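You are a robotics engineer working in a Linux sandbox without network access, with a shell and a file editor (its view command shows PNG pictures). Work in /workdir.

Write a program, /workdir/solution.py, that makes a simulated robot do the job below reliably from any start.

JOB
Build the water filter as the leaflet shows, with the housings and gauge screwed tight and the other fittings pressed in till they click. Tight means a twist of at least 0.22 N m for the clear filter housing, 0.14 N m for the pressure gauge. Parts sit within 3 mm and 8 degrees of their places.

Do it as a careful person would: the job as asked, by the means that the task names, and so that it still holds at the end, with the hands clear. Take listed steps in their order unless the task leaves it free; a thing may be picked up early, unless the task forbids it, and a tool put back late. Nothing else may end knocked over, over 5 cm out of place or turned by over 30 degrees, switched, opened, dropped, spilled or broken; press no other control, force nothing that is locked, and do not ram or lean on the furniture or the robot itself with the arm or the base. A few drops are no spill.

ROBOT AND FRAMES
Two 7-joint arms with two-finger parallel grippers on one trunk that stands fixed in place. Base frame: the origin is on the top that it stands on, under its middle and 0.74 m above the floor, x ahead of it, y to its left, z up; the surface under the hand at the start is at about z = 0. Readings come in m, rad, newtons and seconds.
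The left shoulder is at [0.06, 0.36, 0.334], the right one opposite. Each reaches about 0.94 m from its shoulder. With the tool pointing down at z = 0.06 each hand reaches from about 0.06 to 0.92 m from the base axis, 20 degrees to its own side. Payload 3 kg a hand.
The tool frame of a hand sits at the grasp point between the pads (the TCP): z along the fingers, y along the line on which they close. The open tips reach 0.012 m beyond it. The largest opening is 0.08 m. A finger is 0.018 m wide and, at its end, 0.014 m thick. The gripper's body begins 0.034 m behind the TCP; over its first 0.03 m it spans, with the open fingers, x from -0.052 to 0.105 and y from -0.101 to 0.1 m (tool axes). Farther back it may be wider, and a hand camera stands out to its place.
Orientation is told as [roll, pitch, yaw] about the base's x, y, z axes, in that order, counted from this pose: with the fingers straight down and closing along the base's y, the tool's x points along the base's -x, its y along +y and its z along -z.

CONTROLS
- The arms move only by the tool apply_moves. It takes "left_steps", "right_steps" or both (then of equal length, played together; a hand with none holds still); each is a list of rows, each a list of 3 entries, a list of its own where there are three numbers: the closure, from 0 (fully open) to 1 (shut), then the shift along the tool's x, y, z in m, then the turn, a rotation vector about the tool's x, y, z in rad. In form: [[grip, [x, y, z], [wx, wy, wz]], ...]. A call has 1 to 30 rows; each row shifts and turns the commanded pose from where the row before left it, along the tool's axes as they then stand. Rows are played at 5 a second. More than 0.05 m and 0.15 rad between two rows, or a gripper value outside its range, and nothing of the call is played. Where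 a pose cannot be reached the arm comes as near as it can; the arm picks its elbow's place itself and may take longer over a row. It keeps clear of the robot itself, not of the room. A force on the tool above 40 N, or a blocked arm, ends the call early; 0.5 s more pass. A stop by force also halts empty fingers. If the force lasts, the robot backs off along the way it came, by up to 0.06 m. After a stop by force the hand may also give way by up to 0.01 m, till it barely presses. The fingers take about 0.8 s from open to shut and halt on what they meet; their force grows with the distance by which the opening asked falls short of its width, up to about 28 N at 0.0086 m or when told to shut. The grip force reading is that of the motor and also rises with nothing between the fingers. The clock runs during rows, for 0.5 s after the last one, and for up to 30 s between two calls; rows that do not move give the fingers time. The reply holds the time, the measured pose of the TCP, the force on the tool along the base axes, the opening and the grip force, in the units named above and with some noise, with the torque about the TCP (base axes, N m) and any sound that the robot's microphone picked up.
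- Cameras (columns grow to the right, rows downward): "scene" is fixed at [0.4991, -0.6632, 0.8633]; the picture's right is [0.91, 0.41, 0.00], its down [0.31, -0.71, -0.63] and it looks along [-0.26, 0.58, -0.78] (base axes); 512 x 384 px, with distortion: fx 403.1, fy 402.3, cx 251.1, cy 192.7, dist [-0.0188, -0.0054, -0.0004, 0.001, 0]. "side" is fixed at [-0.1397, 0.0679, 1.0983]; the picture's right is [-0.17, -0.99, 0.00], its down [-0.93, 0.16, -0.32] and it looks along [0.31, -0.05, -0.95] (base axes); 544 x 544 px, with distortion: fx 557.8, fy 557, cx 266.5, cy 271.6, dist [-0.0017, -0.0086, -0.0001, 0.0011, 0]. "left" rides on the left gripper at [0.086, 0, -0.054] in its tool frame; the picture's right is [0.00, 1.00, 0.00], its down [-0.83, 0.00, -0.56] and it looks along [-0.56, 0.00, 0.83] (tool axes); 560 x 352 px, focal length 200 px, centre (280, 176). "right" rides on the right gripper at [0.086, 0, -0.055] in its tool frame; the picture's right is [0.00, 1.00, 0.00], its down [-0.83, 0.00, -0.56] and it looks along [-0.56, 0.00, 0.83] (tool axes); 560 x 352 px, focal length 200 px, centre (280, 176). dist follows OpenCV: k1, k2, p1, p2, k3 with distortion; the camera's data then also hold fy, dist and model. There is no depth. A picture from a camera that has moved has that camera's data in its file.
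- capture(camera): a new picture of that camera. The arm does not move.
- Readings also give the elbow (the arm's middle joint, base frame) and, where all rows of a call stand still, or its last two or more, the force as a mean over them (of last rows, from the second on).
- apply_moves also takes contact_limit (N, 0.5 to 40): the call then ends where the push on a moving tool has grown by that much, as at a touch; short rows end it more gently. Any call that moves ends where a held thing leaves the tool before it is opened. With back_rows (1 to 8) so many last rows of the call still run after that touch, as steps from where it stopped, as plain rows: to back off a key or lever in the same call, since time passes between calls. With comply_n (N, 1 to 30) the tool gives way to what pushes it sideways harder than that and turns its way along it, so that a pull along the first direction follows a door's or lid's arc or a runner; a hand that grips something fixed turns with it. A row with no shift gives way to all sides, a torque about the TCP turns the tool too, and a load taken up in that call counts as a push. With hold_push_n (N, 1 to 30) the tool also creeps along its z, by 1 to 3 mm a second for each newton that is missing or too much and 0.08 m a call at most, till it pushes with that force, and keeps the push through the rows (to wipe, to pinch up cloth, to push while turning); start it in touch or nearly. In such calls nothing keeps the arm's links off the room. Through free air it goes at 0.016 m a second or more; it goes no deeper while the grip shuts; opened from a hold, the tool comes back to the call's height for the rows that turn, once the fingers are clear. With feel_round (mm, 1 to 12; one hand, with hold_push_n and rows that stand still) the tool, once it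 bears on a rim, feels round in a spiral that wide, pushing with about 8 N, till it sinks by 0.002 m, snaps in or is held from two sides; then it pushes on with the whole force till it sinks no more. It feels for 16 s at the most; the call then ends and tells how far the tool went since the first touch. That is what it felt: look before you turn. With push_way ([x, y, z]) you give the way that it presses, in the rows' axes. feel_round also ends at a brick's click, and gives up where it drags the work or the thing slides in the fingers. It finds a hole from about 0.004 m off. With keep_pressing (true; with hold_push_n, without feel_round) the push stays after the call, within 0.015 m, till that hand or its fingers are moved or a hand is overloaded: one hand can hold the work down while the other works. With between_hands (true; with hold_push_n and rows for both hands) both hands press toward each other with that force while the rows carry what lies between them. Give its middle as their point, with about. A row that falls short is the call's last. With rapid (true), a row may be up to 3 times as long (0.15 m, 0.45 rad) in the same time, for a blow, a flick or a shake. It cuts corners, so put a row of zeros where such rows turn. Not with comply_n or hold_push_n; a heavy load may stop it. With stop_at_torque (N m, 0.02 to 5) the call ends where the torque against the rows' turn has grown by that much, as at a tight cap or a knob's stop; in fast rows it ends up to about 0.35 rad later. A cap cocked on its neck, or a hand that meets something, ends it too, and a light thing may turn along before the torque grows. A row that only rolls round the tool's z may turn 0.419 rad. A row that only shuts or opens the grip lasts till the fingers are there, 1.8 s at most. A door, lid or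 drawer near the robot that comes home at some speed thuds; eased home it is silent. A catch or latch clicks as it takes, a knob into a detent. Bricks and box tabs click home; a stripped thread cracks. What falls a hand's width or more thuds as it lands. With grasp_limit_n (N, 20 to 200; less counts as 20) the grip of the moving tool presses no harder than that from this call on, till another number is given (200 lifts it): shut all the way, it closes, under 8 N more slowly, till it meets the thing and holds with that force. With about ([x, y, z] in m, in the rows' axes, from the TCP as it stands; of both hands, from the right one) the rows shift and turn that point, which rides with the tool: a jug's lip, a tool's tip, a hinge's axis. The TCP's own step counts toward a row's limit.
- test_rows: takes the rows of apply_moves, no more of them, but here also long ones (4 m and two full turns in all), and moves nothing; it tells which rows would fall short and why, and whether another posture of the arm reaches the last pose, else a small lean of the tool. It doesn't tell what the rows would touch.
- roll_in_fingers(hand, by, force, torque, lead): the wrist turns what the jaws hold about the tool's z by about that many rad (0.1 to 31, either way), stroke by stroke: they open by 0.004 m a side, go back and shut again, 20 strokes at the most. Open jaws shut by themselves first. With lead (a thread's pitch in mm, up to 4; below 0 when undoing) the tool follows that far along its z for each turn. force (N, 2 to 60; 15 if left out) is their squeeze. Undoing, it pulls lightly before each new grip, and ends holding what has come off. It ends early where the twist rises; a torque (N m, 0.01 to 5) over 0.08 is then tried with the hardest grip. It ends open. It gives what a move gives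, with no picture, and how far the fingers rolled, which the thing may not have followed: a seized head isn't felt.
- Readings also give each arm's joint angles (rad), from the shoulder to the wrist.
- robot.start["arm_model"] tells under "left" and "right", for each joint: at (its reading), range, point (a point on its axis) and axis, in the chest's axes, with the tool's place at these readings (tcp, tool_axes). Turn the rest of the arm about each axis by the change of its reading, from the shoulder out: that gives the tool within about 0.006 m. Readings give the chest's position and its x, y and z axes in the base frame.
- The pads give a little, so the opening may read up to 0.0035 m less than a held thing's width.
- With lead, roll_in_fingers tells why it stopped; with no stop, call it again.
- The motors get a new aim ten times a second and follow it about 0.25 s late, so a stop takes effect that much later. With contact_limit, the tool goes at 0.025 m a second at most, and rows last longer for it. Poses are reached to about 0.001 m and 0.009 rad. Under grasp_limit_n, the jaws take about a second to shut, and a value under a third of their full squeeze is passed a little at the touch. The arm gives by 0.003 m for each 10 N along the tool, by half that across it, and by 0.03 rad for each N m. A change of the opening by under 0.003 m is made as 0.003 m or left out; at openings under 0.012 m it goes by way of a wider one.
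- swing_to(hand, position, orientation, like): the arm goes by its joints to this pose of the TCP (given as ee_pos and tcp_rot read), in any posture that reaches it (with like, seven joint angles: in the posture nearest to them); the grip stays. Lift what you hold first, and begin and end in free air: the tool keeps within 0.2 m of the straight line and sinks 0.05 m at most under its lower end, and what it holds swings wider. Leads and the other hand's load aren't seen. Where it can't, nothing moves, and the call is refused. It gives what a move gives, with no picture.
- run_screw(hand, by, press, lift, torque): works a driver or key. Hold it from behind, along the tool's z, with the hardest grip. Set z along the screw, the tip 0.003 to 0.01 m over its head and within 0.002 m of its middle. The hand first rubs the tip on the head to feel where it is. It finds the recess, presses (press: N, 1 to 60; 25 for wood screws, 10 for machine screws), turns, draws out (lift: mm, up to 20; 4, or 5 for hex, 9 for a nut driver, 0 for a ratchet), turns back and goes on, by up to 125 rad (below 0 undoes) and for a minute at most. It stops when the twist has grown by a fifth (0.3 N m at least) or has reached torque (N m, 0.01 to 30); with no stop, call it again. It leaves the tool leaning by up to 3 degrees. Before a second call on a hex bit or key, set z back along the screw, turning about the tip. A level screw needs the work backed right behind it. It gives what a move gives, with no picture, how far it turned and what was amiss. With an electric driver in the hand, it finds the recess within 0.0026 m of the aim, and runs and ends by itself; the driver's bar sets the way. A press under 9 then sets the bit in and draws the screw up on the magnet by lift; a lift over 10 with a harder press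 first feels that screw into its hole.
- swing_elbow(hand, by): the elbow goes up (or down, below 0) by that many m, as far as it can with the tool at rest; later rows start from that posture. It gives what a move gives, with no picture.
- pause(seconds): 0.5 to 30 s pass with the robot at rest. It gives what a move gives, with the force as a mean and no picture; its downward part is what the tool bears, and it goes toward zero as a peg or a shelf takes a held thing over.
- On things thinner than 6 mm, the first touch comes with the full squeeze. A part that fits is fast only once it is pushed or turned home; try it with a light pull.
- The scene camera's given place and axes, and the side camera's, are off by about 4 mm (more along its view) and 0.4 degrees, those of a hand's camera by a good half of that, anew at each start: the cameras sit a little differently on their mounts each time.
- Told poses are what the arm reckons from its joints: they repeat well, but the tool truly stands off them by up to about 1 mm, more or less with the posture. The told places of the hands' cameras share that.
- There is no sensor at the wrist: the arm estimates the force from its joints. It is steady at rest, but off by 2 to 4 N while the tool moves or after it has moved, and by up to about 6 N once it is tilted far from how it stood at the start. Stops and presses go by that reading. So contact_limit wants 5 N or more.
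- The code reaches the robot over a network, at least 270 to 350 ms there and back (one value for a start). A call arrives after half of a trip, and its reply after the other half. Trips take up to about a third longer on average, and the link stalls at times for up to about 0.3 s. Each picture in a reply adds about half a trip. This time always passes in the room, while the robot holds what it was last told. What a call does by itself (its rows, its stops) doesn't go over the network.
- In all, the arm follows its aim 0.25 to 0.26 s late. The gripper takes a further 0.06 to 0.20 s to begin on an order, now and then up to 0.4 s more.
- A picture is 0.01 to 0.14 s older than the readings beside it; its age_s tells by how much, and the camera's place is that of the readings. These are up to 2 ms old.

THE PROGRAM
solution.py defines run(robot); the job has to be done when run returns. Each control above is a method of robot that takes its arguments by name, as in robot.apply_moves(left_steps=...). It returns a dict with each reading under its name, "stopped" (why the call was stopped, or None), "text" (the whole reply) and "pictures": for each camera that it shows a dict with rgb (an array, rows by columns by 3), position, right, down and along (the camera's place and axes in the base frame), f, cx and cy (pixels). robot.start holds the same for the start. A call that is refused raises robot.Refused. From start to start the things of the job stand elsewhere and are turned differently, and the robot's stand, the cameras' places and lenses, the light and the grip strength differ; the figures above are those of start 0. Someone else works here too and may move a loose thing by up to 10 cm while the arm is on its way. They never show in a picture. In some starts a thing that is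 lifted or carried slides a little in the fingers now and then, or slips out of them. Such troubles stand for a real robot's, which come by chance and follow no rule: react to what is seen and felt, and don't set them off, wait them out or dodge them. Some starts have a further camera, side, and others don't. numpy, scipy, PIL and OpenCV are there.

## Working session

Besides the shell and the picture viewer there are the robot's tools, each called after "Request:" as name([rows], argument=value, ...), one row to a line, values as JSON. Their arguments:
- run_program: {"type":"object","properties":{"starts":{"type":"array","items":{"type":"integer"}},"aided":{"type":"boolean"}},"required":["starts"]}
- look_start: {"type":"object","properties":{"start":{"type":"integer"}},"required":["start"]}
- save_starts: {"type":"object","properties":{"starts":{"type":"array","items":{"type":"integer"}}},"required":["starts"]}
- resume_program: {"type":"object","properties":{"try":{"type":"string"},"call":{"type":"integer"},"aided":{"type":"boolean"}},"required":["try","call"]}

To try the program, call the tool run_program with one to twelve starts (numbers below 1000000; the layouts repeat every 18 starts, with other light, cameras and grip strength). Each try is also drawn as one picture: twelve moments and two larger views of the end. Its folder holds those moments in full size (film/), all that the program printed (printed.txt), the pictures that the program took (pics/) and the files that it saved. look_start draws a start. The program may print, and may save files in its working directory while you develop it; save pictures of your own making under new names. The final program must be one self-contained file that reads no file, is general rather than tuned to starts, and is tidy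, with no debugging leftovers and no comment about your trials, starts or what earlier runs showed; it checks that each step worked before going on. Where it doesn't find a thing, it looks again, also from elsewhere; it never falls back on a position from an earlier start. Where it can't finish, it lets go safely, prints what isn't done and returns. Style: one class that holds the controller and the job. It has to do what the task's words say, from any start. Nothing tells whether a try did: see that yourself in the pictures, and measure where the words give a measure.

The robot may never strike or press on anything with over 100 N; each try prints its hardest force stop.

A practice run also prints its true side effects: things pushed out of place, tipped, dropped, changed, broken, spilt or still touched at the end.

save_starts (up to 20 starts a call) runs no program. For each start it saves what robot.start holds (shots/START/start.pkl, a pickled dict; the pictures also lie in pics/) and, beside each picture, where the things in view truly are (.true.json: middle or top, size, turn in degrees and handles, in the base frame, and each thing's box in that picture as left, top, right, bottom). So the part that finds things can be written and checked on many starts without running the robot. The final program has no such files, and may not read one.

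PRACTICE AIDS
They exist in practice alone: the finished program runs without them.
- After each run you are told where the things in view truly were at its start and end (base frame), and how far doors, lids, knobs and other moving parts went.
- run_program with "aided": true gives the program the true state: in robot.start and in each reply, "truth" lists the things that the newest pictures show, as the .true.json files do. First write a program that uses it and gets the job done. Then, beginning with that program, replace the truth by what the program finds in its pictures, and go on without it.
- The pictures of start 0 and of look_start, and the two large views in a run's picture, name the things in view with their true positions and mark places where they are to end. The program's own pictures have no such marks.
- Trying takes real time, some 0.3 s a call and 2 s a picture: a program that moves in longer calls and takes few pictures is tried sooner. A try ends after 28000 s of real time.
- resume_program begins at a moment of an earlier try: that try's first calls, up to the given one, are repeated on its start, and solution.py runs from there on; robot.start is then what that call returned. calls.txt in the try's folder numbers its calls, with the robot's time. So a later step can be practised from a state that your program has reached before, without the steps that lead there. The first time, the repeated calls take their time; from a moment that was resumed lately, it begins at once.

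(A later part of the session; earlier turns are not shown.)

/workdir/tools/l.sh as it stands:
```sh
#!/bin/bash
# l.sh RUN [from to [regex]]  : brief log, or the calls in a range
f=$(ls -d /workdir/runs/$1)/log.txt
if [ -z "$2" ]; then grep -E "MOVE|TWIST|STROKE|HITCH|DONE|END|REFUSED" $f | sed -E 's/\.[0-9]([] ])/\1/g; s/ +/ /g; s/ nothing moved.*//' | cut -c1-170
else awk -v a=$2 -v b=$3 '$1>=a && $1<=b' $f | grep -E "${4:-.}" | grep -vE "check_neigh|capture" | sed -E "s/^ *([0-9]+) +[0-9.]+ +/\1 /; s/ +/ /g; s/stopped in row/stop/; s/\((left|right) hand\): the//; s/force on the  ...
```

Request:
run_program(starts=[1,2,7,8,12,13,15,16], aided=true)

```text
start 1: the program ran to its end; ended at 1254 s after 580 calls; force stops 0; side effects: none; picture: runs/018_start1/film.png
truly, at the start (base frame, m): filter base middle [0.325, 0.104, 0.029], turned -4.0 degrees; orange sealing ring middle [0.275, 0.515, 0.017], turned -94.0 degrees; cream sediment filter middle [0.483, -0.013, 0.02], turned -11.0 degrees; orange sealing ring middle [0.269, 0.431, 0.017], turned -94.0 degrees; black carbon filter middle [0.396, -0.26, 0.054], turned 72.0 degrees; orange sealing ring middle [0.263, 0.347, 0.017], turned -94.0 degrees; green mineral filter middle [0.253, -0.287, 0.054], turned -46.0 degrees; clear filter housing middle [0.44, 0.505, 0.064], turned -94.0 degrees; clear filter housing middle [0.353, 0.226, 0.039], turned 151.0 degrees; clear filter housing middle [0.443, 0.297, 0.064], turned -121.0 degrees; white inlet elbow middle [0.383, 0.534, 0.016], turned 30.0 degrees; pressure gauge middle [0.263, -0.181, 0.025], turned -85.0 degrees; red flush stopper middle [0.367, 0.411, 0.021], turned -142.0 degrees; blue flow knob middle [0.278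, -0.064, 0.019], turned 44.0 degrees; steel filter spout middle [0.456, -0.276, 0.089], turned -96.0 degrees; grey parts board middle [0.354, 0.425, 0.011], turned -94.0 degrees
truly, at the end (base frame, m): filter base middle [0.324, 0.105, 0.029], turned -3.0 degrees; orange sealing ring middle [0.239, 0.135, 0.036], turned 132.0 degrees; cream sediment filter middle [0.239, 0.134, 0.083], turned -105.0 degrees; orange sealing ring middle [0.41, 0.125, 0.036], turned 177.0 degrees; black carbon filter middle [0.326, 0.129, 0.083], turned -107.0 degrees; orange sealing ring middle [0.325, 0.129, 0.036], turned -44.0 degrees; green mineral filter middle [0.411, 0.125, 0.083], turned -60.0 degrees; clear filter housing middle [0.239, 0.134, 0.094], turned -156.0 degrees; clear filter housing middle [0.221, -0.115, 0.056], turned -43.0 degrees; clear filter housing middle [0.325, 0.129, 0.099], turned -155.0 degrees; white inlet elbow middle [0.383, 0.534, 0.016], turned 30.0 degrees; pressure gauge middle [0.263, -0.181, 0.025], turned -85.0 degrees; red flush stopper middle [0.367, 0.411, 0.021], turned -142.0 degrees; blue flow knob middle [0.278, -0.064, 0.019], turned 44.0 degrees; steel filter spout middle [0.456, -0.277, 0.089], turned -97.0 degrees
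solution.py:1782: UserWarning: Gimbal lock detected. Setting third angle to zero since it is not possible to uniquely determine all angles.
  self.travel(stance)
Not done: housing, housing, elbow, gauge, stopper, knob, spout (there is no way to get the housing to its place).
The left arm is not clear yet: the housing needs another stance.

start 2: the program ran to its end; ended at 654 s after 350 calls; force stops 1, the hardest at 40 N; side effects: none; picture: runs/018_start2/film.png
truly, at the start (base frame, m): filter base middle [0.338, 0.046, 0.029], turned 11.0 degrees; orange sealing ring middle [0.265, 0.405, 0.017], turned -92.0 degrees; cream sediment filter middle [0.43, -0.192, 0.054], turned -107.0 degrees; orange sealing ring middle [0.263, 0.321, 0.017], turned -92.0 degrees; black carbon filter middle [0.374, -0.394, 0.054], turned -171.0 degrees; orange sealing ring middle [0.26, 0.237, 0.017], turned -92.0 degrees; green mineral filter middle [0.338, -0.331, 0.054], turned 43.0 degrees; clear filter housing middle [0.446, 0.514, 0.028], turned 179.0 degrees; clear filter housing middle [0.362, 0.51, 0.028], turned 91.0 degrees; clear filter housing middle [0.464, 0.225, 0.064], turned -13.0 degrees; white inlet elbow middle [0.374, 0.38, 0.016], turned 38.0 degrees; pressure gauge middle [0.248, -0.292, 0.025], turned -15.0 degrees; red flush stopper middle [0.338, 0.233, 0.021], turned -172.0 degrees; blue flow knob middle [0.271, -0.165, 0.019], turned -92.0 degrees; steel filter spout middle [0.457, -0.361, 0.089], turned -90.0 degrees; water filter leaflet middle [0.634, 0.06, 0.133], turned -93.0 degrees
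truly, at the end (base frame, m): filter base middle [0.337, 0.046, 0.029], turned 11.0 degrees; orange sealing ring middle [0.417, 0.086, 0.036], turned -23.0 degrees; cream sediment filter middle [0.248, 0.053, 0.083], turned -68.0 degrees; orange sealing ring middle [0.332, 0.069, 0.036], turned -58.0 degrees; black carbon filter middle [0.333, 0.07, 0.083], turned -6.0 degrees; orange sealing ring middle [0.248, 0.052, 0.036], turned 28.0 degrees; green mineral filter middle [0.417, 0.086, 0.083], turned 13.0 degrees; clear filter housing middle [0.446, 0.514, 0.028], turned 179.0 degrees; clear filter housing middle [0.362, 0.51, 0.028], turned 91.0 degrees; clear filter housing middle [0.248, 0.053, 0.1], turned 119.0 degrees; white inlet elbow middle [0.374, 0.38, 0.016], turned 38.0 degrees; pressure gauge middle [0.248, -0.292, 0.025], turned -16.0 degrees; red flush stopper middle [0.338, 0.233, 0.021], turned -172.0 degrees; blue flow knob middle [0.271, -0.165, 0.019], turned -92.0 degrees; steel filter spout middle [0.458, -0.362, 0.089], turned -90.0 degrees
Not done: housing, housing, housing, elbow, gauge, stopper, knob, spout (the fingers met something beside the housing).

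start 7: the program ran to its end; ended at 1602 s after 794 calls; force stops 0; side effects: none; picture: runs/018_start7/film.png
truly, at the start (base frame, m): filter base middle [0.361, -0.082, 0.029], turned -91.0 degrees; orange sealing ring middle [0.265, 0.31, 0.017], turned -91.0 degrees; cream sediment filter middle [0.295, -0.476, 0.054], turned -127.0 degrees; orange sealing ring middle [0.264, 0.226, 0.017], turned -91.0 degrees; black carbon filter middle [0.344, -0.406, 0.054], turned -179.0 degrees; orange sealing ring middle [0.263, 0.142, 0.017], turned -91.0 degrees; green mineral filter middle [0.431, -0.34, 0.054], turned -3.0 degrees; clear filter housing middle [0.43, 0.309, 0.064], turned -91.0 degrees; clear filter housing middle [0.452, 0.208, 0.064], turned 147.0 degrees; clear filter housing middle [0.359, 0.339, 0.064], turned 2.0 degrees; white inlet elbow middle [0.357, 0.122, 0.016], turned -6.0 degrees; pressure gauge middle [0.252, -0.392, 0.027], turned -94.0 degrees; red flush stopper middle [0.355, 0.155, 0.021], turned 177.0 degrees; blue flow knob middle [0.258, -0.314, 0.019], turned -94.0 degrees; steel filter spout middle [0.418, -0.48, 0.089], turned -94.0 degrees; water filter leaflet middle [0.624, -0.073, 0.133], turned -89.0 degrees
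truly, at the end (base frame, m): filter base middle [0.361, -0.083, 0.029], turned -92.0 degrees; orange sealing ring middle [0.383, -0.169, 0.036], turned 45.0 degrees; cream sediment filter middle [0.387, 0.003, 0.083], turned -45.0 degrees; orange sealing ring middle [0.384, -0.083, 0.036], turned 29.0 degrees; black carbon filter middle [0.385, -0.083, 0.083], turned -126.0 degrees; orange sealing ring middle [0.386, 0.003, 0.036], turned 148.0 degrees; green mineral filter middle [0.383, -0.169, 0.083], turned 29.0 degrees; clear filter housing middle [0.385, -0.083, 0.094], turned -144.0 degrees; clear filter housing middle [0.387, 0.003, 0.094], turned 109.0 degrees; clear filter housing middle [0.382, -0.169, 0.094], turned -65.0 degrees; white inlet elbow middle [0.32, 0.048, 0.055], turned -91.0 degrees; pressure gauge middle [0.318, -0.021, 0.053], turned 72.0 degrees; red flush stopper middle [0.317, -0.081, 0.048], turned -63.0 degrees; blue flow knob middle [0.315, -0.141, 0.051], turned 41.0 degrees; steel filter spout middle [0.455, -0.539, 0.012], turned -20.0 degrees
Not done: spout (there is no way to get the spout to its place).

start 8: the program ran to its end; ended at 1067 s after 464 calls; force stops 0; side effects: none; picture: runs/018_start8/film.png
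truly, at the start (base frame, m): filter base middle [0.335, 0.011, 0.029], turned 166.0 degrees; orange sealing ring middle [0.277, 0.399, 0.017], turned -87.0 degrees; cream sediment filter middle [0.468, -0.193, 0.054], turned 83.0 degrees; orange sealing ring middle [0.281, 0.315, 0.017], turned -87.0 degrees; black carbon filter middle [0.388, -0.227, 0.054], turned 63.0 degrees; orange sealing ring middle [0.285, 0.232, 0.017], turned -87.0 degrees; green mineral filter middle [0.335, -0.371, 0.054], turned 4.0 degrees; clear filter housing middle [0.45, 0.515, 0.028], turned 176.0 degrees; clear filter housing middle [0.482, 0.317, 0.064], turned 156.0 degrees; clear filter housing middle [0.493, 0.132, 0.028], turned -170.0 degrees; white inlet elbow middle [0.391, 0.187, 0.012], turned -146.0 degrees; pressure gauge middle [0.268, -0.259, 0.027], turned -104.0 degrees; red flush stopper middle [0.38, 0.249, 0.021], turned 91.0 degrees; blue flow knob middle [0.247, -0.191, 0.019], turned -60.0 degrees; steel filter spout middle [0.418, -0.374, 0.089], turned -104.0 degrees; water filter leaflet middle [0.634, -0.039, 0.133], turned -89.0 degrees
truly, at the end (base frame, m): filter base middle [0.334, 0.012, 0.029], turned 166.0 degrees; orange sealing ring middle [0.245, 0.01, 0.036], turned 8.0 degrees; cream sediment filter middle [0.412, -0.031, 0.083], turned 114.0 degrees; orange sealing ring middle [0.329, -0.011, 0.036], turned -43.0 degrees; black carbon filter middle [0.329, -0.011, 0.083], turned 109.0 degrees; orange sealing ring middle [0.412, -0.032, 0.036], turned -42.0 degrees; green mineral filter middle [0.245, 0.01, 0.083], turned -101.0 degrees; clear filter housing middle [0.328, -0.011, 0.094], turned 157.0 degrees; clear filter housing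 middle [0.412, -0.032, 0.094], turned 119.0 degrees; clear filter housing middle [0.432, 0.303, 0.064], turned -156.0 degrees; white inlet elbow middle [0.391, 0.186, 0.012], turned -146.0 degrees; pressure gauge middle [0.268, -0.259, 0.027], turned -104.0 degrees; red flush stopper middle [0.38, 0.249, 0.021], turned 91.0 degrees; blue flow knob middle [0.247, -0.191, 0.019], turned -60.0 degrees; steel filter spout middle [0.418, -0.375, 0.089], turned -104.0 degrees
Not done: housing, elbow, gauge, stopper, knob, spout (the base is nowhere to be seen).

start 12: the program ran to its end; ended at 1336 s after 691 calls; force stops 0; side effects: none; picture: runs/018_start12/film.png
truly, at the start (base frame, m): filter base middle [0.322, -0.004, 0.029], turned -176.0 degrees; orange sealing ring middle [0.279, 0.356, 0.017], turned -94.0 degrees; cream sediment filter middle [0.445, -0.235, 0.054], turned 78.0 degrees; orange sealing ring middle [0.273, 0.273, 0.017], turned -94.0 degrees; black carbon filter middle [0.38, -0.446, 0.054], turned 27.0 degrees; orange sealing ring middle [0.267, 0.189, 0.017], turned -94.0 degrees; green mineral filter middle [0.299, -0.528, 0.02], turned 177.0 degrees; clear filter housing middle [0.542, 0.419, 0.028], turned 130.0 degrees; clear filter housing middle [0.471, 0.273, 0.064], turned -88.0 degrees; clear filter housing middle [0.459, 0.152, 0.064], turned 38.0 degrees; white inlet elbow middle [0.379, 0.343, 0.016], turned -118.0 degrees; pressure gauge middle [0.25, -0.335, 0.025], turned 33.0 degrees; red flush stopper middle [0.345, 0.179, 0.016], turned 176.0 degrees; blue flow knob middle [0.238, -0.229, 0.019], turned -53.0 degrees; steel filter spout middle [0.443, -0.427, 0.089], turned -93.0 degrees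; water filter leaflet middle [0.619, -0.055, 0.133], turned -89.0 degrees
truly, at the end (base frame, m): filter base middle [0.321, -0.003, 0.029], turned -176.0 degrees; orange sealing ring middle [0.237, -0.034, 0.036], turned -6.0 degrees; cream sediment filter middle [0.409, -0.021, 0.083], turned 99.0 degrees; orange sealing ring middle [0.322, -0.027, 0.036], turned -80.0 degrees; black carbon filter middle [0.323, -0.027, 0.083], turned -92.0 degrees; orange sealing ring middle [0.408, -0.021, 0.036], turned -48.0 degrees; green mineral filter middle [0.238, -0.033, 0.083], turned -45.0 degrees; clear filter housing middle [0.237, -0.033, 0.094], turned 45.0 degrees; clear filter housing middle [0.323, -0.027, 0.094], turned -141.0 degrees; clear filter housing middle [0.409, -0.021, 0.094], turned 15.0 degrees; white inlet elbow middle [0.447, 0.05, 0.055], turned -176.0 degrees; pressure gauge middle [0.378, 0.045, 0.053], turned 109.0 degrees; red flush stopper middle [0.318, 0.041, 0.048], turned -123.0 degrees; blue flow knob middle [0.258, 0.036, 0.051], turned 5.0 degrees; steel filter spout middle [0.391, -0.304, 0.016], turned -164.0 degrees
Not done: spout (there is no way to get the spout to its place).

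start 13: the program ran to its end; ended at 1164 s after 622 calls; force stops 0; side effects: none; picture: runs/018_start13/film.png
truly, at the start (base frame, m): filter base middle [0.32, 0.118, 0.029], turned 160.0 degrees; orange sealing ring middle [0.28, 0.509, 0.017], turned -90.0 degrees; cream sediment filter middle [0.391, -0.261, 0.054], turned 9.0 degrees; orange sealing ring middle [0.28, 0.425, 0.017], turned -90.0 degrees; black carbon filter middle [0.415, -0.163, 0.054], turned -31.0 degrees; orange sealing ring middle [0.28, 0.341, 0.017], turned -90.0 degrees; green mineral filter middle [0.485, -0.182, 0.054], turned -68.0 degrees; clear filter housing middle [0.445, 0.511, 0.064], turned -90.0 degrees; clear filter housing middle [0.407, 0.433, 0.064], turned 114.0 degrees; clear filter housing middle [0.36, 0.319, 0.064], turned 171.0 degrees; white inlet elbow middle [0.391, 0.527, 0.016], turned -84.0 degrees; pressure gauge middle [0.273, -0.178, 0.025], turned -173.0 degrees; red flush stopper middle [0.36, 0.373, 0.024], turned -90.0 degrees; blue flow knob middle [0.253, -0.112, 0.017], turned 102.0 degrees; steel filter spout middle [0.483, -0.274, 0.089], turned -88.0 degrees; grey parts board middle [0.365, 0.425, 0.011], turned -90.0 degrees
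truly, at the end (base frame, m): filter base middle [0.32, 0.117, 0.029], turned 160.0 degrees; orange sealing ring middle [0.392, 0.065, 0.036], turned -168.0 degrees; cream sediment filter middle [0.393, 0.065, 0.083], turned -111.0 degrees; orange sealing ring middle [0.311, 0.095, 0.036], turned 103.0 degrees; black carbon filter middle [0.312, 0.095, 0.083], turned 74.0 degrees; orange sealing ring middle [0.23, 0.124, 0.036], turned -88.0 degrees; green mineral filter middle [0.231, 0.125, 0.083], turned -8.0 degrees; clear filter housing middle [0.392, 0.065, 0.094], turned -160.0 degrees; clear filter housing middle [0.312, 0.095, 0.094], turned 46.0 degrees; clear filter housing middle [0.231, 0.124, 0.094], turned 115.0 degrees; white inlet elbow middle [0.358, -0.149, 0.016], turned -95.0 degrees; pressure gauge middle [0.273, -0.178, 0.025], turned -173.0 degrees; red flush stopper middle [0.361, 0.376, 0.024], turned -91.0 degrees; blue flow knob middle [0.252, -0.112, 0.017], turned 102.0 degrees; steel filter spout middle [0.486, -0.275, 0.089], turned -85.0 degrees
Not done: elbow, gauge, stopper, knob, spout (the elbow is not where it was).

start 15: the program ran to its end; ended at 657 s after 362 calls; force stops 1, the hardest at 40 N; side effects: none; picture: runs/018_start15/film.png
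truly, at the start (base frame, m): filter base middle [0.306, -0.054, 0.029], turned 9.0 degrees; orange sealing ring middle [0.23, 0.359, 0.017], turned -90.0 degrees; cream sediment filter middle [0.341, -0.397, 0.054], turned 90.0 degrees; orange sealing ring middle [0.23, 0.275, 0.017], turned -90.0 degrees; black carbon filter middle [0.394, -0.25, 0.054], turned 26.0 degrees; orange sealing ring middle [0.23, 0.191, 0.017], turned -90.0 degrees; green mineral filter middle [0.434, -0.323, 0.054], turned -136.0 degrees; clear filter housing middle [0.476, 0.446, 0.028], turned 138.0 degrees; clear filter housing middle [0.508, 0.31, 0.028], turned 90.0 degrees; clear filter housing middle [0.422, 0.185, 0.064], turned -20.0 degrees; white inlet elbow middle [0.379, 0.33, 0.016], turned 45.0 degrees; pressure gauge middle [0.217, -0.313, 0.025], turned -60.0 degrees; red flush stopper middle [0.319, 0.188, 0.021], turned 120.0 degrees; blue flow knob middle [0.227, -0.191, 0.011], turned -122.0 degrees; steel filter spout middle [0.403, -0.425, 0.089], turned -92.0 degrees; water filter leaflet middle [0.59, -0.069, 0.133], turned -89.0 degrees
truly, at the end (base frame, m): filter base middle [0.306, -0.054, 0.029], turned 9.0 degrees; orange sealing ring middle [0.386, -0.017, 0.036], turned -67.0 degrees; cream sediment filter middle [0.217, -0.044, 0.083], turned -91.0 degrees; orange sealing ring middle [0.302, -0.031, 0.036], turned 64.0 degrees; black carbon filter middle [0.302, -0.03, 0.083], turned -4.0 degrees; orange sealing ring middle [0.216, -0.045, 0.036], turned 76.0 degrees; green mineral filter middle [0.387, -0.016, 0.083], turned -105.0 degrees; clear filter housing middle [0.217, -0.044, 0.094], turned 171.0 degrees; clear filter housing middle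 [0.508, 0.31, 0.028], turned 90.0 degrees; clear filter housing middle [0.383, 0.235, 0.064], turned 31.0 degrees; white inlet elbow middle [0.379, 0.33, 0.016], turned 45.0 degrees; pressure gauge middle [0.217, -0.313, 0.025], turned -60.0 degrees; red flush stopper middle [0.319, 0.188, 0.021], turned 120.0 degrees; blue flow knob middle [0.227, -0.191, 0.011], turned -122.0 degrees; steel filter spout middle [0.403, -0.426, 0.089], turned -92.0 degrees
Not done: housing, housing, elbow, gauge, stopper, knob, spout (the base is nowhere to be seen).

start 16: the program ran to its end; ended at 802 s after 403 calls; force stops 0; side effects: none; picture: runs/018_start16/film.png
truly, at the start (base frame, m): filter base middle [0.382, 0.109, 0.029], turned 93.0 degrees; orange sealing ring middle [0.277, 0.499, 0.017], turned -89.0 degrees; cream sediment filter middle [0.321, -0.251, 0.054], turned 132.0 degrees; orange sealing ring middle [0.279, 0.415, 0.017], turned -89.0 degrees; black carbon filter middle [0.429, -0.165, 0.054], turned -118.0 degrees; orange sealing ring middle [0.281, 0.331, 0.017], turned -89.0 degrees; green mineral filter middle [0.402, -0.247, 0.054], turned 56.0 degrees; clear filter housing middle [0.467, 0.503, 0.064], turned 79.0 degrees; clear filter housing middle [0.444, 0.418, 0.064], turned -89.0 degrees; clear filter housing middle [0.446, 0.332, 0.064], turned -89.0 degrees; white inlet elbow middle [0.356, 0.518, 0.016], turned 125.0 degrees; pressure gauge middle [0.259, -0.116, 0.017], turned -8.0 degrees; red flush stopper middle [0.394, 0.343, 0.021], turned -145.0 degrees; blue flow knob middle [0.271, -0.186, 0.019], turned -127.0 degrees; steel filter spout middle [0.481, -0.289, 0.089], turned -90.0 degrees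; water filter leaflet middle [0.635, 0.072, 0.133], turned -92.0 degrees
truly, at the end (base frame, m): filter base middle [0.382, 0.109, 0.029], turned 93.0 degrees; orange sealing ring middle [0.362, 0.022, 0.036], turned 104.0 degrees; cream sediment filter middle [0.363, 0.021, 0.083], turned -48.0 degrees; orange sealing ring middle [0.353, 0.193, 0.036], turned -38.0 degrees; black carbon filter middle [0.357, 0.108, 0.083], turned -88.0 degrees; orange sealing ring middle [0.358, 0.108, 0.036], turned -24.0 degrees; green mineral filter middle [0.353, 0.193, 0.083], turned 145.0 degrees; clear filter housing middle [0.362, 0.021, 0.094], turned 10.0 degrees; clear filter housing middle [0.358, 0.107, 0.099], turned -94.0 degrees; clear filter housing middle [0.446, 0.332, 0.064], turned -89.0 degrees; white inlet elbow middle [0.356, 0.518, 0.016], turned 125.0 degrees; pressure gauge middle [0.259, -0.116, 0.017], turned -8.0 degrees; red flush stopper middle [0.394, 0.343, 0.021], turned -145.0 degrees; blue flow knob middle [0.271, -0.186, 0.019], turned -127.0 degrees; steel filter spout middle [0.481, -0.29, 0.089], turned -90.0 degrees
Not done: housing, housing, elbow, gauge, stopper, knob, spout (the fingers met something beside the housing).
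```

```bash
cd /workdir && cat > tools/b.sh <<'E'
#!/bin/bash
# b.sh RUNGLOB : one compact line of events per run
for d in /workdir/runs/$1; do echo -n "$(basename $d): "; grep -E "MOVE|TWIST|HITCH|DONE|END|REFUSED|left the tool" $d/log.txt | awk '
/left the tool/{printf "DROP@%s ",$1; next}
$3=="MOVE"{ if($4=="poke") printf "poke "; else if($0!~/final/) printf ">st@%s ",$1; next}
$3=="DONE"{printf "%s|%s ",toupper(substr($4,1,2)),$1; next}
$3=="TWIST"{printf "t%s ",$4; next}
$3=="REFUSED"{printf "ref@%s ",$1; next}
$3=="END"{printf "END %s %ss %s %s",$4,$2,$5,$6; next}
{s=""; for(i=5;i<=NF;i++) if($i!="the") s=s substr($i,1,4) "_"; s=substr(s,1,17); if(s==last) printf "+@%s ",$1; else printf "!%s@%s ",s,$1; last=s}'; echo; done
E
chmod +x tools/b.sh; tools/b.sh "018*"
```

```text
018_start1: poke poke poke RI|77 RI|99 RI|120 CR|141 BL|162 DROP@173 !gree_slip_out_of_@173 GR|200 !hous_does_not_get@278 +@314 +@354 t0.44 HO|385 +@456 !fing_met_some_bes@465 +@482 +@498 !fing_did_not_get_@519 !base_is_not_wher_@539 !ther_is_no_way_to@571 END 7 1254.3s cpu65 real3514
018_start12: poke RI|57 poke RI|88 poke RI|118 !crea_need_anot_st@132 CR|142 BL|160 DROP@170 !gree_slip_out_of_@170 !gree_is_not_wher_@181 ref@199 GR|209 t0.50 HO|272 t0.49 HO|327 t0.44 HO|391 >st@391 ref@403 EL|435 t0.24 t0.18 t0.20 t0.18 !gaug_does_not_get@580 t0.33 GA|594 ST|617 !knob_need_anot_st@632 !knob_did_not_go_i@646 KN|659 !spou_did_not_go_i@681 >st@681 !spou_need_anot_st@684 !ther_is_no_way_to@684 END 13 1335.4s cpu44 real3360
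018_start13: !fing_did_not_get_@39 RI|66 poke RI|95 poke RI|126 CR|148 BL|169 GR|188 !elbo_is_not_wher_@193 t0.52 HO|260 t0.41 HO|316 t0.51 HO|369 >st@369 ref@383 +@395 >st@402 +@424 >st@431 !elbo_need_anot_st@444 >st@444 !elbo_is_not_wher_@455 >st@462 ref@474 +@486 >st@493 !elbo_need_anot_st@507 >st@507 >st@516 !elbo_is_not_wher_@537 >st@544 +@566 >st@573 +@595 >st@602 END 9 1163.5s cpu93 real2386
018_start15: !ring_need_anot_st@41 poke poke RI|69 poke RI|99 poke RI|129 ref@144 CR|154 BL|173 GR|194 DROP@207 !hous_slip_out_of_@207 DROP@227 +@227 t0.35 t0.48 HO|297 !base_is_not_wher_@311 !base_is_nowh_to_b@351 END 7 656.4s cpu62 real1134
018_start16: RI|48 RI|69 RI|89 CR|110 BL|131 GR|150 t0.40 HO|204 !hous_does_not_get@281 !fing_met_some_bes@292 +@308 +@324 +@340 +@356 +@372 +@388 +@402 END 7 802.0s cpu36 real1809
018_start2: RI|48 poke RI|77 RI|98 CR|119 !ther_is_no_free_w@121 BL|139 GR|160 !hous_did_not_go_i@183 +@195 !arm_did_not_get_t@241 !fing_met_some_bes@253 +@270 +@286 +@302 +@318 +@333 +@349 END 6 653.6s cpu37 real1322
018_start7: poke poke RI|67 DROP@81 !ring_slip_out_of_@81 poke RI|118 RI|139 CR|159 DROP@168 !blac_slip_out_of_@168 BL|195 GR|214 t0.47 HO|269 t0.56 HO|324 !hous_does_not_get@409 +@446 t0.49 HO|461 >st@461 >st@480 EL|521 t0.22 t0.26 t0.19 t0.38 GA|665 !stop_need_anot_st@681 ST|693 !knob_is_not_wher_@699 !knob_did_not_go_i@729 KN|742 !spou_need_anot_st@758 +@763 !spou_did_not_go_i@773 +@783 >st@783 DROP@785 !spou_slip_out_of_@785 !ther_is_no_way_to@793 END 13 1601.5s cpu57 real4432
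018_start8: !ring_need_anot_st@43 poke RI|62 poke RI|93 RI|114 CR|134 BL|155 GR|175 !hous_does_not_get@257 +@298 t0.58 HO|322 t0.49 HO|380 >st@380 !base_is_not_wher_@412 !base_is_nowh_to_b@452 END 8 1067.0s cpu71 real2856
```

```bash
cd /workdir && tools/l.sh 018_start16 204 292 | grep -vE "fitted|way c|prior" | sed -E 's/e(\[[^]]*\]) \[[^]]*\]/e\1/; s/\{stop_at_torque: ([0-9.]+)[^}]*\}/T\1/; s/\{contact_limit: ([0-9]+)\}/C\1/; s/force on the tool.*//' | cut -c1-130 | awk 'NR==2 || NR>12' | grep -vE "op 40\.[0-9] $"
```

```text
204 TWIST 0.40 run3.12
213 . l 1 [443.1 418.7 116.2] e[-0.0 -0.0 -0.0] F [1.0, 0.2, -0.5] Mz 0.22 op 31.1 
214 . l 3 [442.6 418.6 139.8] e[-0.5 -0.1 -0.4] F [-0.4, 0.1, -1.4] Mz 0.08 op 31.1 
215 . l 3 [442.7 418.0 260.6] e[-0.1 -0.7 0.6] F [0.7, 2.1, -2.0] Mz -0.01 op 31.1 
216 . l swing [357.6 106.5 273.6] e[-85.2 -311.8 13.3] F [1.7, 0.2, -2.5] Mz 0.02 op 31.1 dq0.01
217 fit track base s0.75 f0.70 d[-0.3 0.8 0.0] [381.7 109.1 28.0] err[-0.3 0.1 -1.0] tilt 0.0/0 yaw 93.3/93.0
218 . l 1 [357.6 107.8 251.3] e[-0.2 -0.1 0.1] F [0.9, -0.7, -1.4] Mz 0.01 op 31.1 
219 fit track base s0.78 f0.73 d[0.0 0.1 0.0] [381.7 109.2 28.0] err[-0.3 0.2 -1.0] tilt 0.0/0 yaw 93.3/93.0
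220 . l 1 [357.9 108.2 243.2] e[0.0 0.1 0.1] F [0.3, -0.1, -0.8] Mz 0.18 op 31.1 
221 . l 23 C8 [358.2 108.3 153.8] e[0.4 0.3 0.3] F [-0.5, 0.4, -1.0] Mz 0.22 op 31.1 ! stop 23  
222 . l 1 C8 [358.1 108.3 153.8] e[0.3 0.2 0.3] F [4.3, 1.2, -2.1] Mz 0.23 op 31.1 
223 . l 1 [358.1 108.3 153.7] e[0.3 0.2 0.2] F [0.1, 1.2, -0.8] Mz 0.21 op 49.1 
224 . l 3 [357.2 108.1 193.2] e[-0.6 -0.0 -0.3] F [0.4, 0.0, -1.8] Mz 0.03 op 49.1 
225 fit track base s0.68 f0.72 d[-0.1 -0.3 -0.0] [381.6 108.9 28.0] err[-0.4 -0.1 -1.0] tilt 0.0/0 yaw 93.2/93.0
225 fit check_seat housing s1.00 f0.70 d[0.4 0.8 -0.2] [358.0 108.4 100.8] err[0.0 1.4 -1.2] tilt 0.7/0
225 STROKE housing left [357.6 107.6 146.5] tilt0 op41 c4.4 sweep270
226 . l swing [357.7 107.4 213.7] e[0.2 -0.7 20.3] F [0.5, 0.4, 0.2] Mz -0.04 op 49.1 dq0.09
227 . l 1 [357.6 107.4 213.5] e[-0.0 -0.1 -0.3] F [0.5, 0.3, 0.2] Mz -0.04 op 41.0 
228 fit track base s0.74 f0.63 d[-0.6 -0.3 0.0] [381.0 108.6 28.0] err[-1.0 -0.4 -1.0] tilt 0.0/0 yaw 93.2/93.0
228 fit approach housing s0.99 f0.75 d[-0.4 -0.5 0.1] [356.6 106.8 101.1] err[-1.4 -0.2 -0.9] tilt 0.6/0
229 . l 1 [357.1 107.5 181.0] e[0.0 0.2 0.3] F [-0.8, 0.1, 1.4] Mz 0.36 op 41.0 
230 fit track base s0.68 f0.61 d[0.4 -0.2 -0.1] [381.4 108.4 27.9] err[-0.6 -0.6 -1.1] tilt 0.0/0 yaw 93.2/93.0
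230 fit approach housing s1.00 f0.74 d[-0.5 -0.4 0.1] [356.9 106.7 101.0] err[-1.1 -0.3 -1.0] tilt 0.6/0
231 . l 1 [357.2 106.8 177.5] e[-0.2 -0.3 -0.3] F [1.1, -0.6, -1.2] Mz 0.23 op 41.0 
232 . l 7 C8 [357.2 106.5 153.5] e[-0.2 -0.6 -0.2] F [0.4, 0.2, -1.1] Mz 0.17 op 41.0 
233 . l 1 [357.1 106.6 153.5] e[-0.2 -0.2 -0.1] F [0.1, 0.4, -0.6] Mz 0.17 op 30.8 
234 . l 1 [357.1 106.6 153.5] e[-0.0 0.0 1.0] F [-0.4, 0.7, 1.8] Mz 0.17 op 30.8 
235 . l 16 T0.8 [358.3 106.8 151.6] e[0.3 0.1 1.0] F [0.4, 1.3, 3.7] Mz 0.31 op 30.8 
238 . l 1 [357.4 106.9 151.4] e[0.3 0.4 -0.5] F [-1.7, 1.3, -0.5] Mz 0.09 op 30.8 
239 . l 1 [357.5 106.9 151.4] e[0.1 0.0 1.0] F [-2.1, 1.3, 2.1] Mz 0.1 op 30.8 
240 . l 16 T0.8 [358.0 106.8 149.4] e[0.4 -0.3 0.8] F [-0.8, 1.7, 2.2] Mz 0.17 op 30.8 
243 . l 1 [357.7 107.1 151.0] e[0.3 0.2 1.0] F [-0.3, 0.1, 3.4] Mz 0.16 op 31.0 
244 . l 1 [357.7 107.1 151.0] e[0.0 -0.0 1.0] F [-0.3, 0.0, 3.3] Mz 0.15 op 31.0 
245 . l 16 T0.8 [357.8 107.2 149.0] e[0.4 -0.1 0.8] F [0.3, 0.2, 2.0] Mz 0.02 op 31.0 
248 . l 1 [357.5 107.0 151.1] e[-0.2 -0.2 2.9] F [-1.6, 2.5, 9.0] Mz 0.11 op 30.8 
249 . l 1 [357.5 107.0 151.1] e[-0.0 -0.0 1.0] F [0.7, 0.6, 3.0] Mz 0.06 op 30.8 
250 . l 14 T0.8 [357.8 107.3 149.4] e[0.4 0.2 0.9] F [-0.8, 0.3, 2.5] Mz 0.15 op 30.8 
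251 . l 12 T0.5 [357.7 107.2 149.1] e[0.3 -0.0 0.9] F [-0.9, -0.6, 3.9] Mz 0.29 op 30.8 
254 . l 1 [357.9 107.3 151.0] e[0.4 0.2 4.7] F [-3.2, 2.6, 13.0] Mz 0.14 op 30.8 
255 . l 1 [357.8 107.3 151.0] e[-0.1 0.0 1.0] F [-0.5, 0.3, 4.2] Mz 0.18 op 30.8 
256 . l 30 T0.5 [357.8 107.2 150.1] e[0.2 0.6 0.8] F [-0.7, -1.4, 4.5] Mz 0.08 op 30.8 
257 . l 30 T0.5 [357.6 107.1 149.6] e[0.6 0.0 1.0] F [3.1, 0.0, 4.4] Mz 0.11 op 30.8 
258 . l 19 T0.5 [357.7 107.2 149.1] e[0.4 -0.4 0.9] F [0.1, 0.9, 4.0] Mz 0.13 op 30.8 
261 . l 1 [358.4 107.6 151.0] e[0.5 0.4 4.7] F [-3.1, 3.3, 12.6] Mz 0.11 op 30.8 
262 . l 1 [358.4 107.6 151.0] e[-0.0 0.0 1.0] F [-0.7, 1.5, 4.4] Mz 0.11 op 30.8 
263 . l 30 T0.5 [358.2 106.7 150.0] e[0.5 0.7 0.7] F [-1.4, 0.3, 5.3] Mz 0.12 op 30.8 
264 . l 30 T0.5 [357.0 107.0 149.5] e[0.6 -0.0 0.9] F [4.2, 2.2, 3.0] Mz 0.1 op 30.8 
265 . l 19 T0.5 [357.3 107.6 149.1] e[0.4 -0.5 0.9] F [-0.2, 0.6, 5.5] Mz 0.1 op 30.8 
268 . l 1 [358.4 107.8 150.6] e[0.0 0.2 4.3] F [-4.8, 2.6, 12.0] Mz 0.17 op 30.8 
269 . l 1 [358.4 107.8 150.6] e[0.0 -0.1 1.0] F [-1.8, -0.3, 3.6] Mz 0.19 op 30.8 
270 . l 30 T0.5 [358.3 106.5 149.9] e[0.3 0.5 1.0] F [-1.4, -1.0, 3.7] Mz 0.14 op 30.8 
271 . l 30 T0.5 [356.9 106.9 149.5] e[0.6 0.1 1.3] F [-1.2, 0.4, 3.5] Mz 0.13 op 30.8 
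272 . l 19 T0.5 [357.0 107.9 148.9] e[0.3 -0.1 1.1] F [-0.1, 0.5, 4.1] Mz 0.22 op 30.8 
275 . l 1 [358.8 108.0 150.6] e[0.4 0.2 4.3] F [-2.7, 2.9, 11.2] Mz 0.01 op 30.8 
276 . l 1 [358.7 108.0 150.6] e[-0.1 -0.1 1.0] F [-1.1, 1.3, 3.3] Mz 0.02 op 30.8 
277 . l 30 T0.5 [358.5 105.9 150.0] e[0.4 0.4 1.1] F [-0.5, 0.2, 3.9] Mz 0.06 op 30.8 
278 . l 30 T0.5 [356.4 106.6 149.3] e[0.6 -0.2 1.1] F [-0.5, -1.0, 3.1] Mz 0.19 op 30.8 
279 . l 19 T0.5 [356.9 108.1 149.0] e[0.4 -0.4 1.2] F [0.9, -0.5, 3.2] Mz 0.21 op 30.8 
281 HITCH RuntimeError the housing does not get tight 
281 STROKE housing right [357.4 107.1 149.3] tilt30 op41 c4.4 sweep300
283 . l swing [446.6 458.4 461.3] e[88.1 350.3 255.0] F [-1.3, -1.1, 1.0] Mz 0.11 op 40.8 dq0.01
284 . r swing [357.0 108.2 208.8] e[-89.1 566.6 -253.1] F [2.4, 0.3, 0.5] Mz 0.21 op 64.6 dq0.04
286 fit track base s0.80 f0.69 d[0.0 -1.4 0.0] [381.4 107.0 28.0] err[-0.6 -2.0 -1.0] tilt 0.0/0 yaw 93.1/93.0
286 fit approach housing s0.89 f0.64 d[0.5 0.5 0.0] [358.0 106.2 93.7] err[-0.0 -0.8 -5.3] tilt 1.2/0
288 fit track base s0.82 f0.72 d[-0.1 -0.1 -0.0] [381.3 106.9 28.0] err[-0.7 -2.1 -1.0] tilt 0.0/0 yaw 93.1/93.0
288 fit approach housing s0.86 f0.67 d[0.7 0.7 0.0] [358.0 106.3 93.7] err[-0.0 -0.7 -5.3] tilt 1.3/0
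290 . r 6 C8 [357.4 105.5 153.4] e[0.1 -0.1 4.0] F [2.1, 1.5, 2.3] Mz 0.06 op 40.6 ! stop 6  
291 . r 2 C8 [357.1 105.5 153.4] e[-0.3 -0.1 4.0] F [1.6, 1.0, 2.1] Mz 0.14 op 40.6 ! stop 2  
292 HITCH RuntimeError the fingers met something beside the housing 
```

```bash
cd /workdir && tools/l.sh 018_start15 297 352 "MOVE|track|search|HITCH" | cut -c1-150 | head -8;  tools/l.sh 018_start8 380 452 "MOVE|track|search|HITCH" | cut -c1-150| head -8; tools/l.sh 018_start1 519 580 "MOVE|track|search|HITCH|prior" | cut -c1-150 | head -20; cat src/30_vision.py
```

```text
297 MOVE housing right [422.4 218.8 35.3] tilt15 op49 c0.3 -> right [301.4 -30.3 153.9] tilt75 op49 c5.7 final w31 tips96 gc0.0 cpu30 real845
311 fit track base s0.00 f0.00 d[0.0 0.0 0.0] [305.4 -53.9 28.0] err[-0.6 0.1 -1.0] tilt 0.0/0 yaw 9.6/9.0
311 HITCH RuntimeError the base is not where it was 
319 search base s0.68 f0.49 [304.6 -53.7 28.2] err[-1.4 0.3 -0.8] tilt 0.0/0 yaw 9.4/9.0
323 search base s0.64 f0.47 [304.9 -53.8 28.2] err[-1.1 0.2 -0.8] tilt 0.0/0 yaw 9.4/9.0
327 search base s0.64 f0.47 [304.6 -53.9 28.2] err[-1.4 0.1 -0.8] tilt 0.0/0 yaw 9.4/9.0
331 search base s0.65 f0.49 [304.3 -53.9 28.0] err[-1.7 0.1 -1.0] tilt 0.0/0 yaw 9.5/9.0
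335 search base s0.66 f0.49 [304.3 -53.9 28.2] err[-1.7 0.1 -0.8] tilt 0.0/0 yaw 9.5/9.0
380 MOVE housing right [484.5 169.7 39.4] tilt28 op79 c1.4 -> right [394.3 294.7 45.2] tilt30 op79 c7.5 w55 tips5 gc1.5 cpu30 real2502
399 MOVE housing left [486.7 312.5 35.3] tilt45 op49 c1.1 -> left [245.7 12.2 156.9] tilt45 op49 c3.7 final w31 tips96 gc0.0 cpu31 real2558
412 fit track base s-0.00 f0.00 d[0.0 0.0 0.0] [334.9 14.4 28.0] err[0.9 2.4 -1.0] tilt 0.0/0 yaw 165.8/166.0
412 HITCH RuntimeError the base is not where it was 
420 search base s0.62 f0.49 [334.8 13.8 28.0] err[0.8 1.8 -1.0] tilt 0.0/0 yaw 165.9/166.0
424 search base s0.65 f0.47 [334.6 13.5 28.0] err[0.6 1.5 -1.0] tilt 0.0/0 yaw 165.9/166.0
428 search base s0.65 f0.47 [334.6 13.5 28.0] err[0.6 1.5 -1.0] tilt 0.0/0 yaw 165.9/166.0
432 search base s0.66 f0.47 [334.8 13.5 28.0] err[0.8 1.5 -1.0] tilt 0.0/0 yaw 165.9/166.0
519 HITCH RuntimeError the fingers did not get the housing 
527 search housing s0.85 f0.67 [353.9 247.4 36.3] err[1.9 18.4 -2.7] tilt 102.1/78
527 MOVE housing left [353.8 178.2 55.9] tilt19 op51 c4.8 -> left [326.3 120.6 151.0] tilt90 op51 c4.1 final w31 tips96 gc1.5 cpu41 real3264
539 prior housing [326.2 130.2 310.1] err[-1.8 11.2 1.1] tilt 0.3/9
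539 fit track base s0.00 f0.00 d[0.0 0.0 0.0] [324.9 105.7 28.0] err[0.9 0.7 -1.0] tilt 0.0/0 yaw -3.3/-3.0
539 HITCH RuntimeError the base is not where it was 
546 search base s0.70 f0.49 [324.5 105.3 28.0] err[0.5 0.3 -1.0] tilt 0.0/0 yaw -3.4/-3.0
550 search base s0.67 f0.49 [324.6 105.3 28.0] err[0.6 0.3 -1.0] tilt 0.0/0 yaw -3.4/-3.0
554 search base s0.67 f0.49 [324.6 105.3 28.0] err[0.6 0.3 -1.0] tilt 0.0/0 yaw -3.4/-3.0
558 search base s0.58 f0.45 [324.7 105.3 28.0] err[0.7 0.3 -1.0] tilt 0.0/0 yaw -3.5/-3.0
563 search base s0.52 f0.41 [324.8 105.1 28.0] err[0.8 0.1 -1.0] tilt 0.0/0 yaw -3.4/-3.0
567 search base s0.52 f0.41 [324.8 105.1 28.1] err[0.8 0.1 -0.9] tilt 0.0/0 yaw -3.4/-3.0
571 search base s0.54 f0.42 [324.9 105.2 28.1] err[0.9 0.2 -0.9] tilt 0.0/0 yaw -3.5/-3.0
571 search base s0.52 f0.41 [324.7 105.2 28.1] err[0.7 0.2 -0.9] tilt 0.0/0 yaw -3.4/-3.0
571 search base s0.73 f0.81 [250.6 895.8 28.0] err[-73.4 790.8 -1.0] tilt 0.0/0 yaw 179.7/-3.0
571 HITCH LookupError there is no way to get the housing to its place 
574 prior housing [215.9 56.2 205.8] err[-10.1 0.2 0.8] tilt 0.3/8


# --------------------------------------------------------- pictures, edges

def camera_pose(view):
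    """Where a picture was taken from: the told pose with the camera's found mounting error."""
    return view.told @ view.mount.error


def project(view, points):
    seen = local(camera_pose(view), points)
    return seen[..., :2] / np.maximum(seen[..., 2:], 1e-3) * view.focal + view.centre


def lens_of(view):
    return np.array([[view.focal, 0, view.centre[0]], [0, view.focal, view.centre[1]], [0, 0, 1]])


def sample(image, pixels):
    pixels = np.asarray(pixels, np.float32)
    grid = pixels.reshape(len(pixels), -1, 2)
    values = cv2.remap(image, grid, None, cv2.INTER_LINEAR, borderMode=cv2.BORDER_CONSTANT)
    return values.reshape(pixels.shape[:-1] + image.shape[2:])


def in_sight(view, points, screens=()):
    """Which points lie in the picture, not behind the fingers or the given things."""
    shown = sample(view.free, project(view, points)) > 0.99
    eye = camera_pose(view)[:3, 3]
    for shape, pose in ((thing.shape, thing.pose) for thing in screens):
        rays, to_middle = points[shown] - eye, carry(pose, shape.middle) - eye
        along = np.clip(rays @ to_middle / np.sum(rays ** 2, 1), 0, 1)
        if len(rays) and np.linalg.norm(rays * along[:, None] - to_middle, axis=1).min() < shape.reach:
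            shown[shown] = cast(shape, local(pose, eye), rays @ pose[:3, :3], 0.5 * MM).min(1) > 0.985
    return shown


def trace(view, shape, pose, screens=()):
    """The shown outline of a shape: its points, their pixels, and the outline's normals in the picture."""
    points, tangents, shown = outline(shape, local(pose, camera_pose(view)[:3, 3]))
    points, tangents = carry(pose, points[shown]), tangents[shown] @ pose[:3, :3].T
    if len(points):
        shown = in_sight(view, points, screens)
        points, tangents = points[shown], tangents[shown]
    pixels = project(view, points)
    run = project(view, points + 1e-4 * tangents) - pixels
    return points, pixels, run[:, ::-1] * (1, -1) / (np.linalg.norm(run, axis=1, keepdims=True) + 1e-12)


def find_edges(view, pixels, normals, spread):
    """Offsets in pixels to the likeliest edge along each normal, and how clear that edge is (0 to 1)."""
    steps = np.arange(-math.ceil(5 * spread) - 3, math.ceil(5 * spread) + 4) * 0.5
    line = pixels[:, None] + steps[None, :, None] * normals[:, None]
    slope_x, slope_y = sample(view.slope_x, line), sample(view.slope_y, line)
    nx, ny = normals[:, None, :1], normals[:, None, 1:]
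    across = np.linalg.norm(slope_x * nx + slope_y * ny, axis=2)
    along = np.linalg.norm(slope_y * nx - slope_x * ny, axis=2)
    before, here, after = across[:, :-2], across[:, 1:-1], across[:, 2:]
    faint = sample(view.faint, pixels)[:, None]
    clear = here ** 2 / (here ** 2 + faint ** 2 + 4 * along[:, 1:-1] ** 2) * ((here >= before) & (here > after))
    best = np.argmax(clear * here ** 0.3 * np.exp(-0.5 * (steps[1:-1] / spread) ** 2), axis=1)
    pick = np.arange(len(pixels)), best
    shift = 0.25 * (before[pick] - after[pick]) / np.minimum(before[pick] - 2 * here[pick] + after[pick], -1e-9)
    return steps[1:-1][best] + np.clip(shift, -0.25, 0.25), clear[pick]


def pixel_rates(view, points, normals):
    """How far outline points move along their normals, in pixels, for each metre that they are shifted."""
    camera = camera_pose(view)
    seen = local(camera, points)
    depth = seen[:, 2:]
    rates = np.hstack([normals, -np.sum(normals * seen[:, :2], 1, keepdims=True) / depth]) * view.focal / depth
    return rates @ camera[:3, :3].T


def make_view(picture, mount, tool, opening):
    """A hand camera's picture with its slopes and the mask of what the gripper leaves free."""
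    axes = Rotation.from_matrix(np.column_stack([picture[k] for k in ("right", "down", "along")])).as_matrix()
    rgb = np.asarray(picture["rgb"], np.float32)
    smooth = cv2.GaussianBlur(rgb, (0, 0), 0.7)
    view = Record(told=frame(picture["position"], axes), mount=mount, tool=tool, opening=opening, rgb=smooth,
                  focal=picture["f"], centre=np.array([picture["cx"], picture["cy"]]) - 0.5, maps={},
                  slope_x=cv2.Scharr(smooth, -1, 1, 0) / 32, slope_y=cv2.Scharr(smooth, -1, 0, 1) / 32)
    grain = np.percentile(np.linalg.norm(view.slope_x, axis=2), 30)
    view.faint = (2.0 * grain + 0.3 + 0.012 * cv2.GaussianBlur(rgb.mean(2), (0, 0), 3)).astype(np.float32)
    free = np.ones(rgb.shape[:2], np.uint8)
    for box in finger_blocks(opening) + PALM:
        pixels = project(view, carry(tool @ box.pose, CORNERS * box.half))
        cv2.fillConvexPoly(free, cv2.convexHull(np.clip(pixels, -4000, 4000).astype(np.int32)), 0)
    free = cv2.erode(free, np.ones((2 * mount.doubt + 1,) * 2, np.uint8))
    free[:3] = free[-3:] = free[:, :3] = free[:, -3:] = 0
    view.free = free.astype(np.float32)
    return view
```

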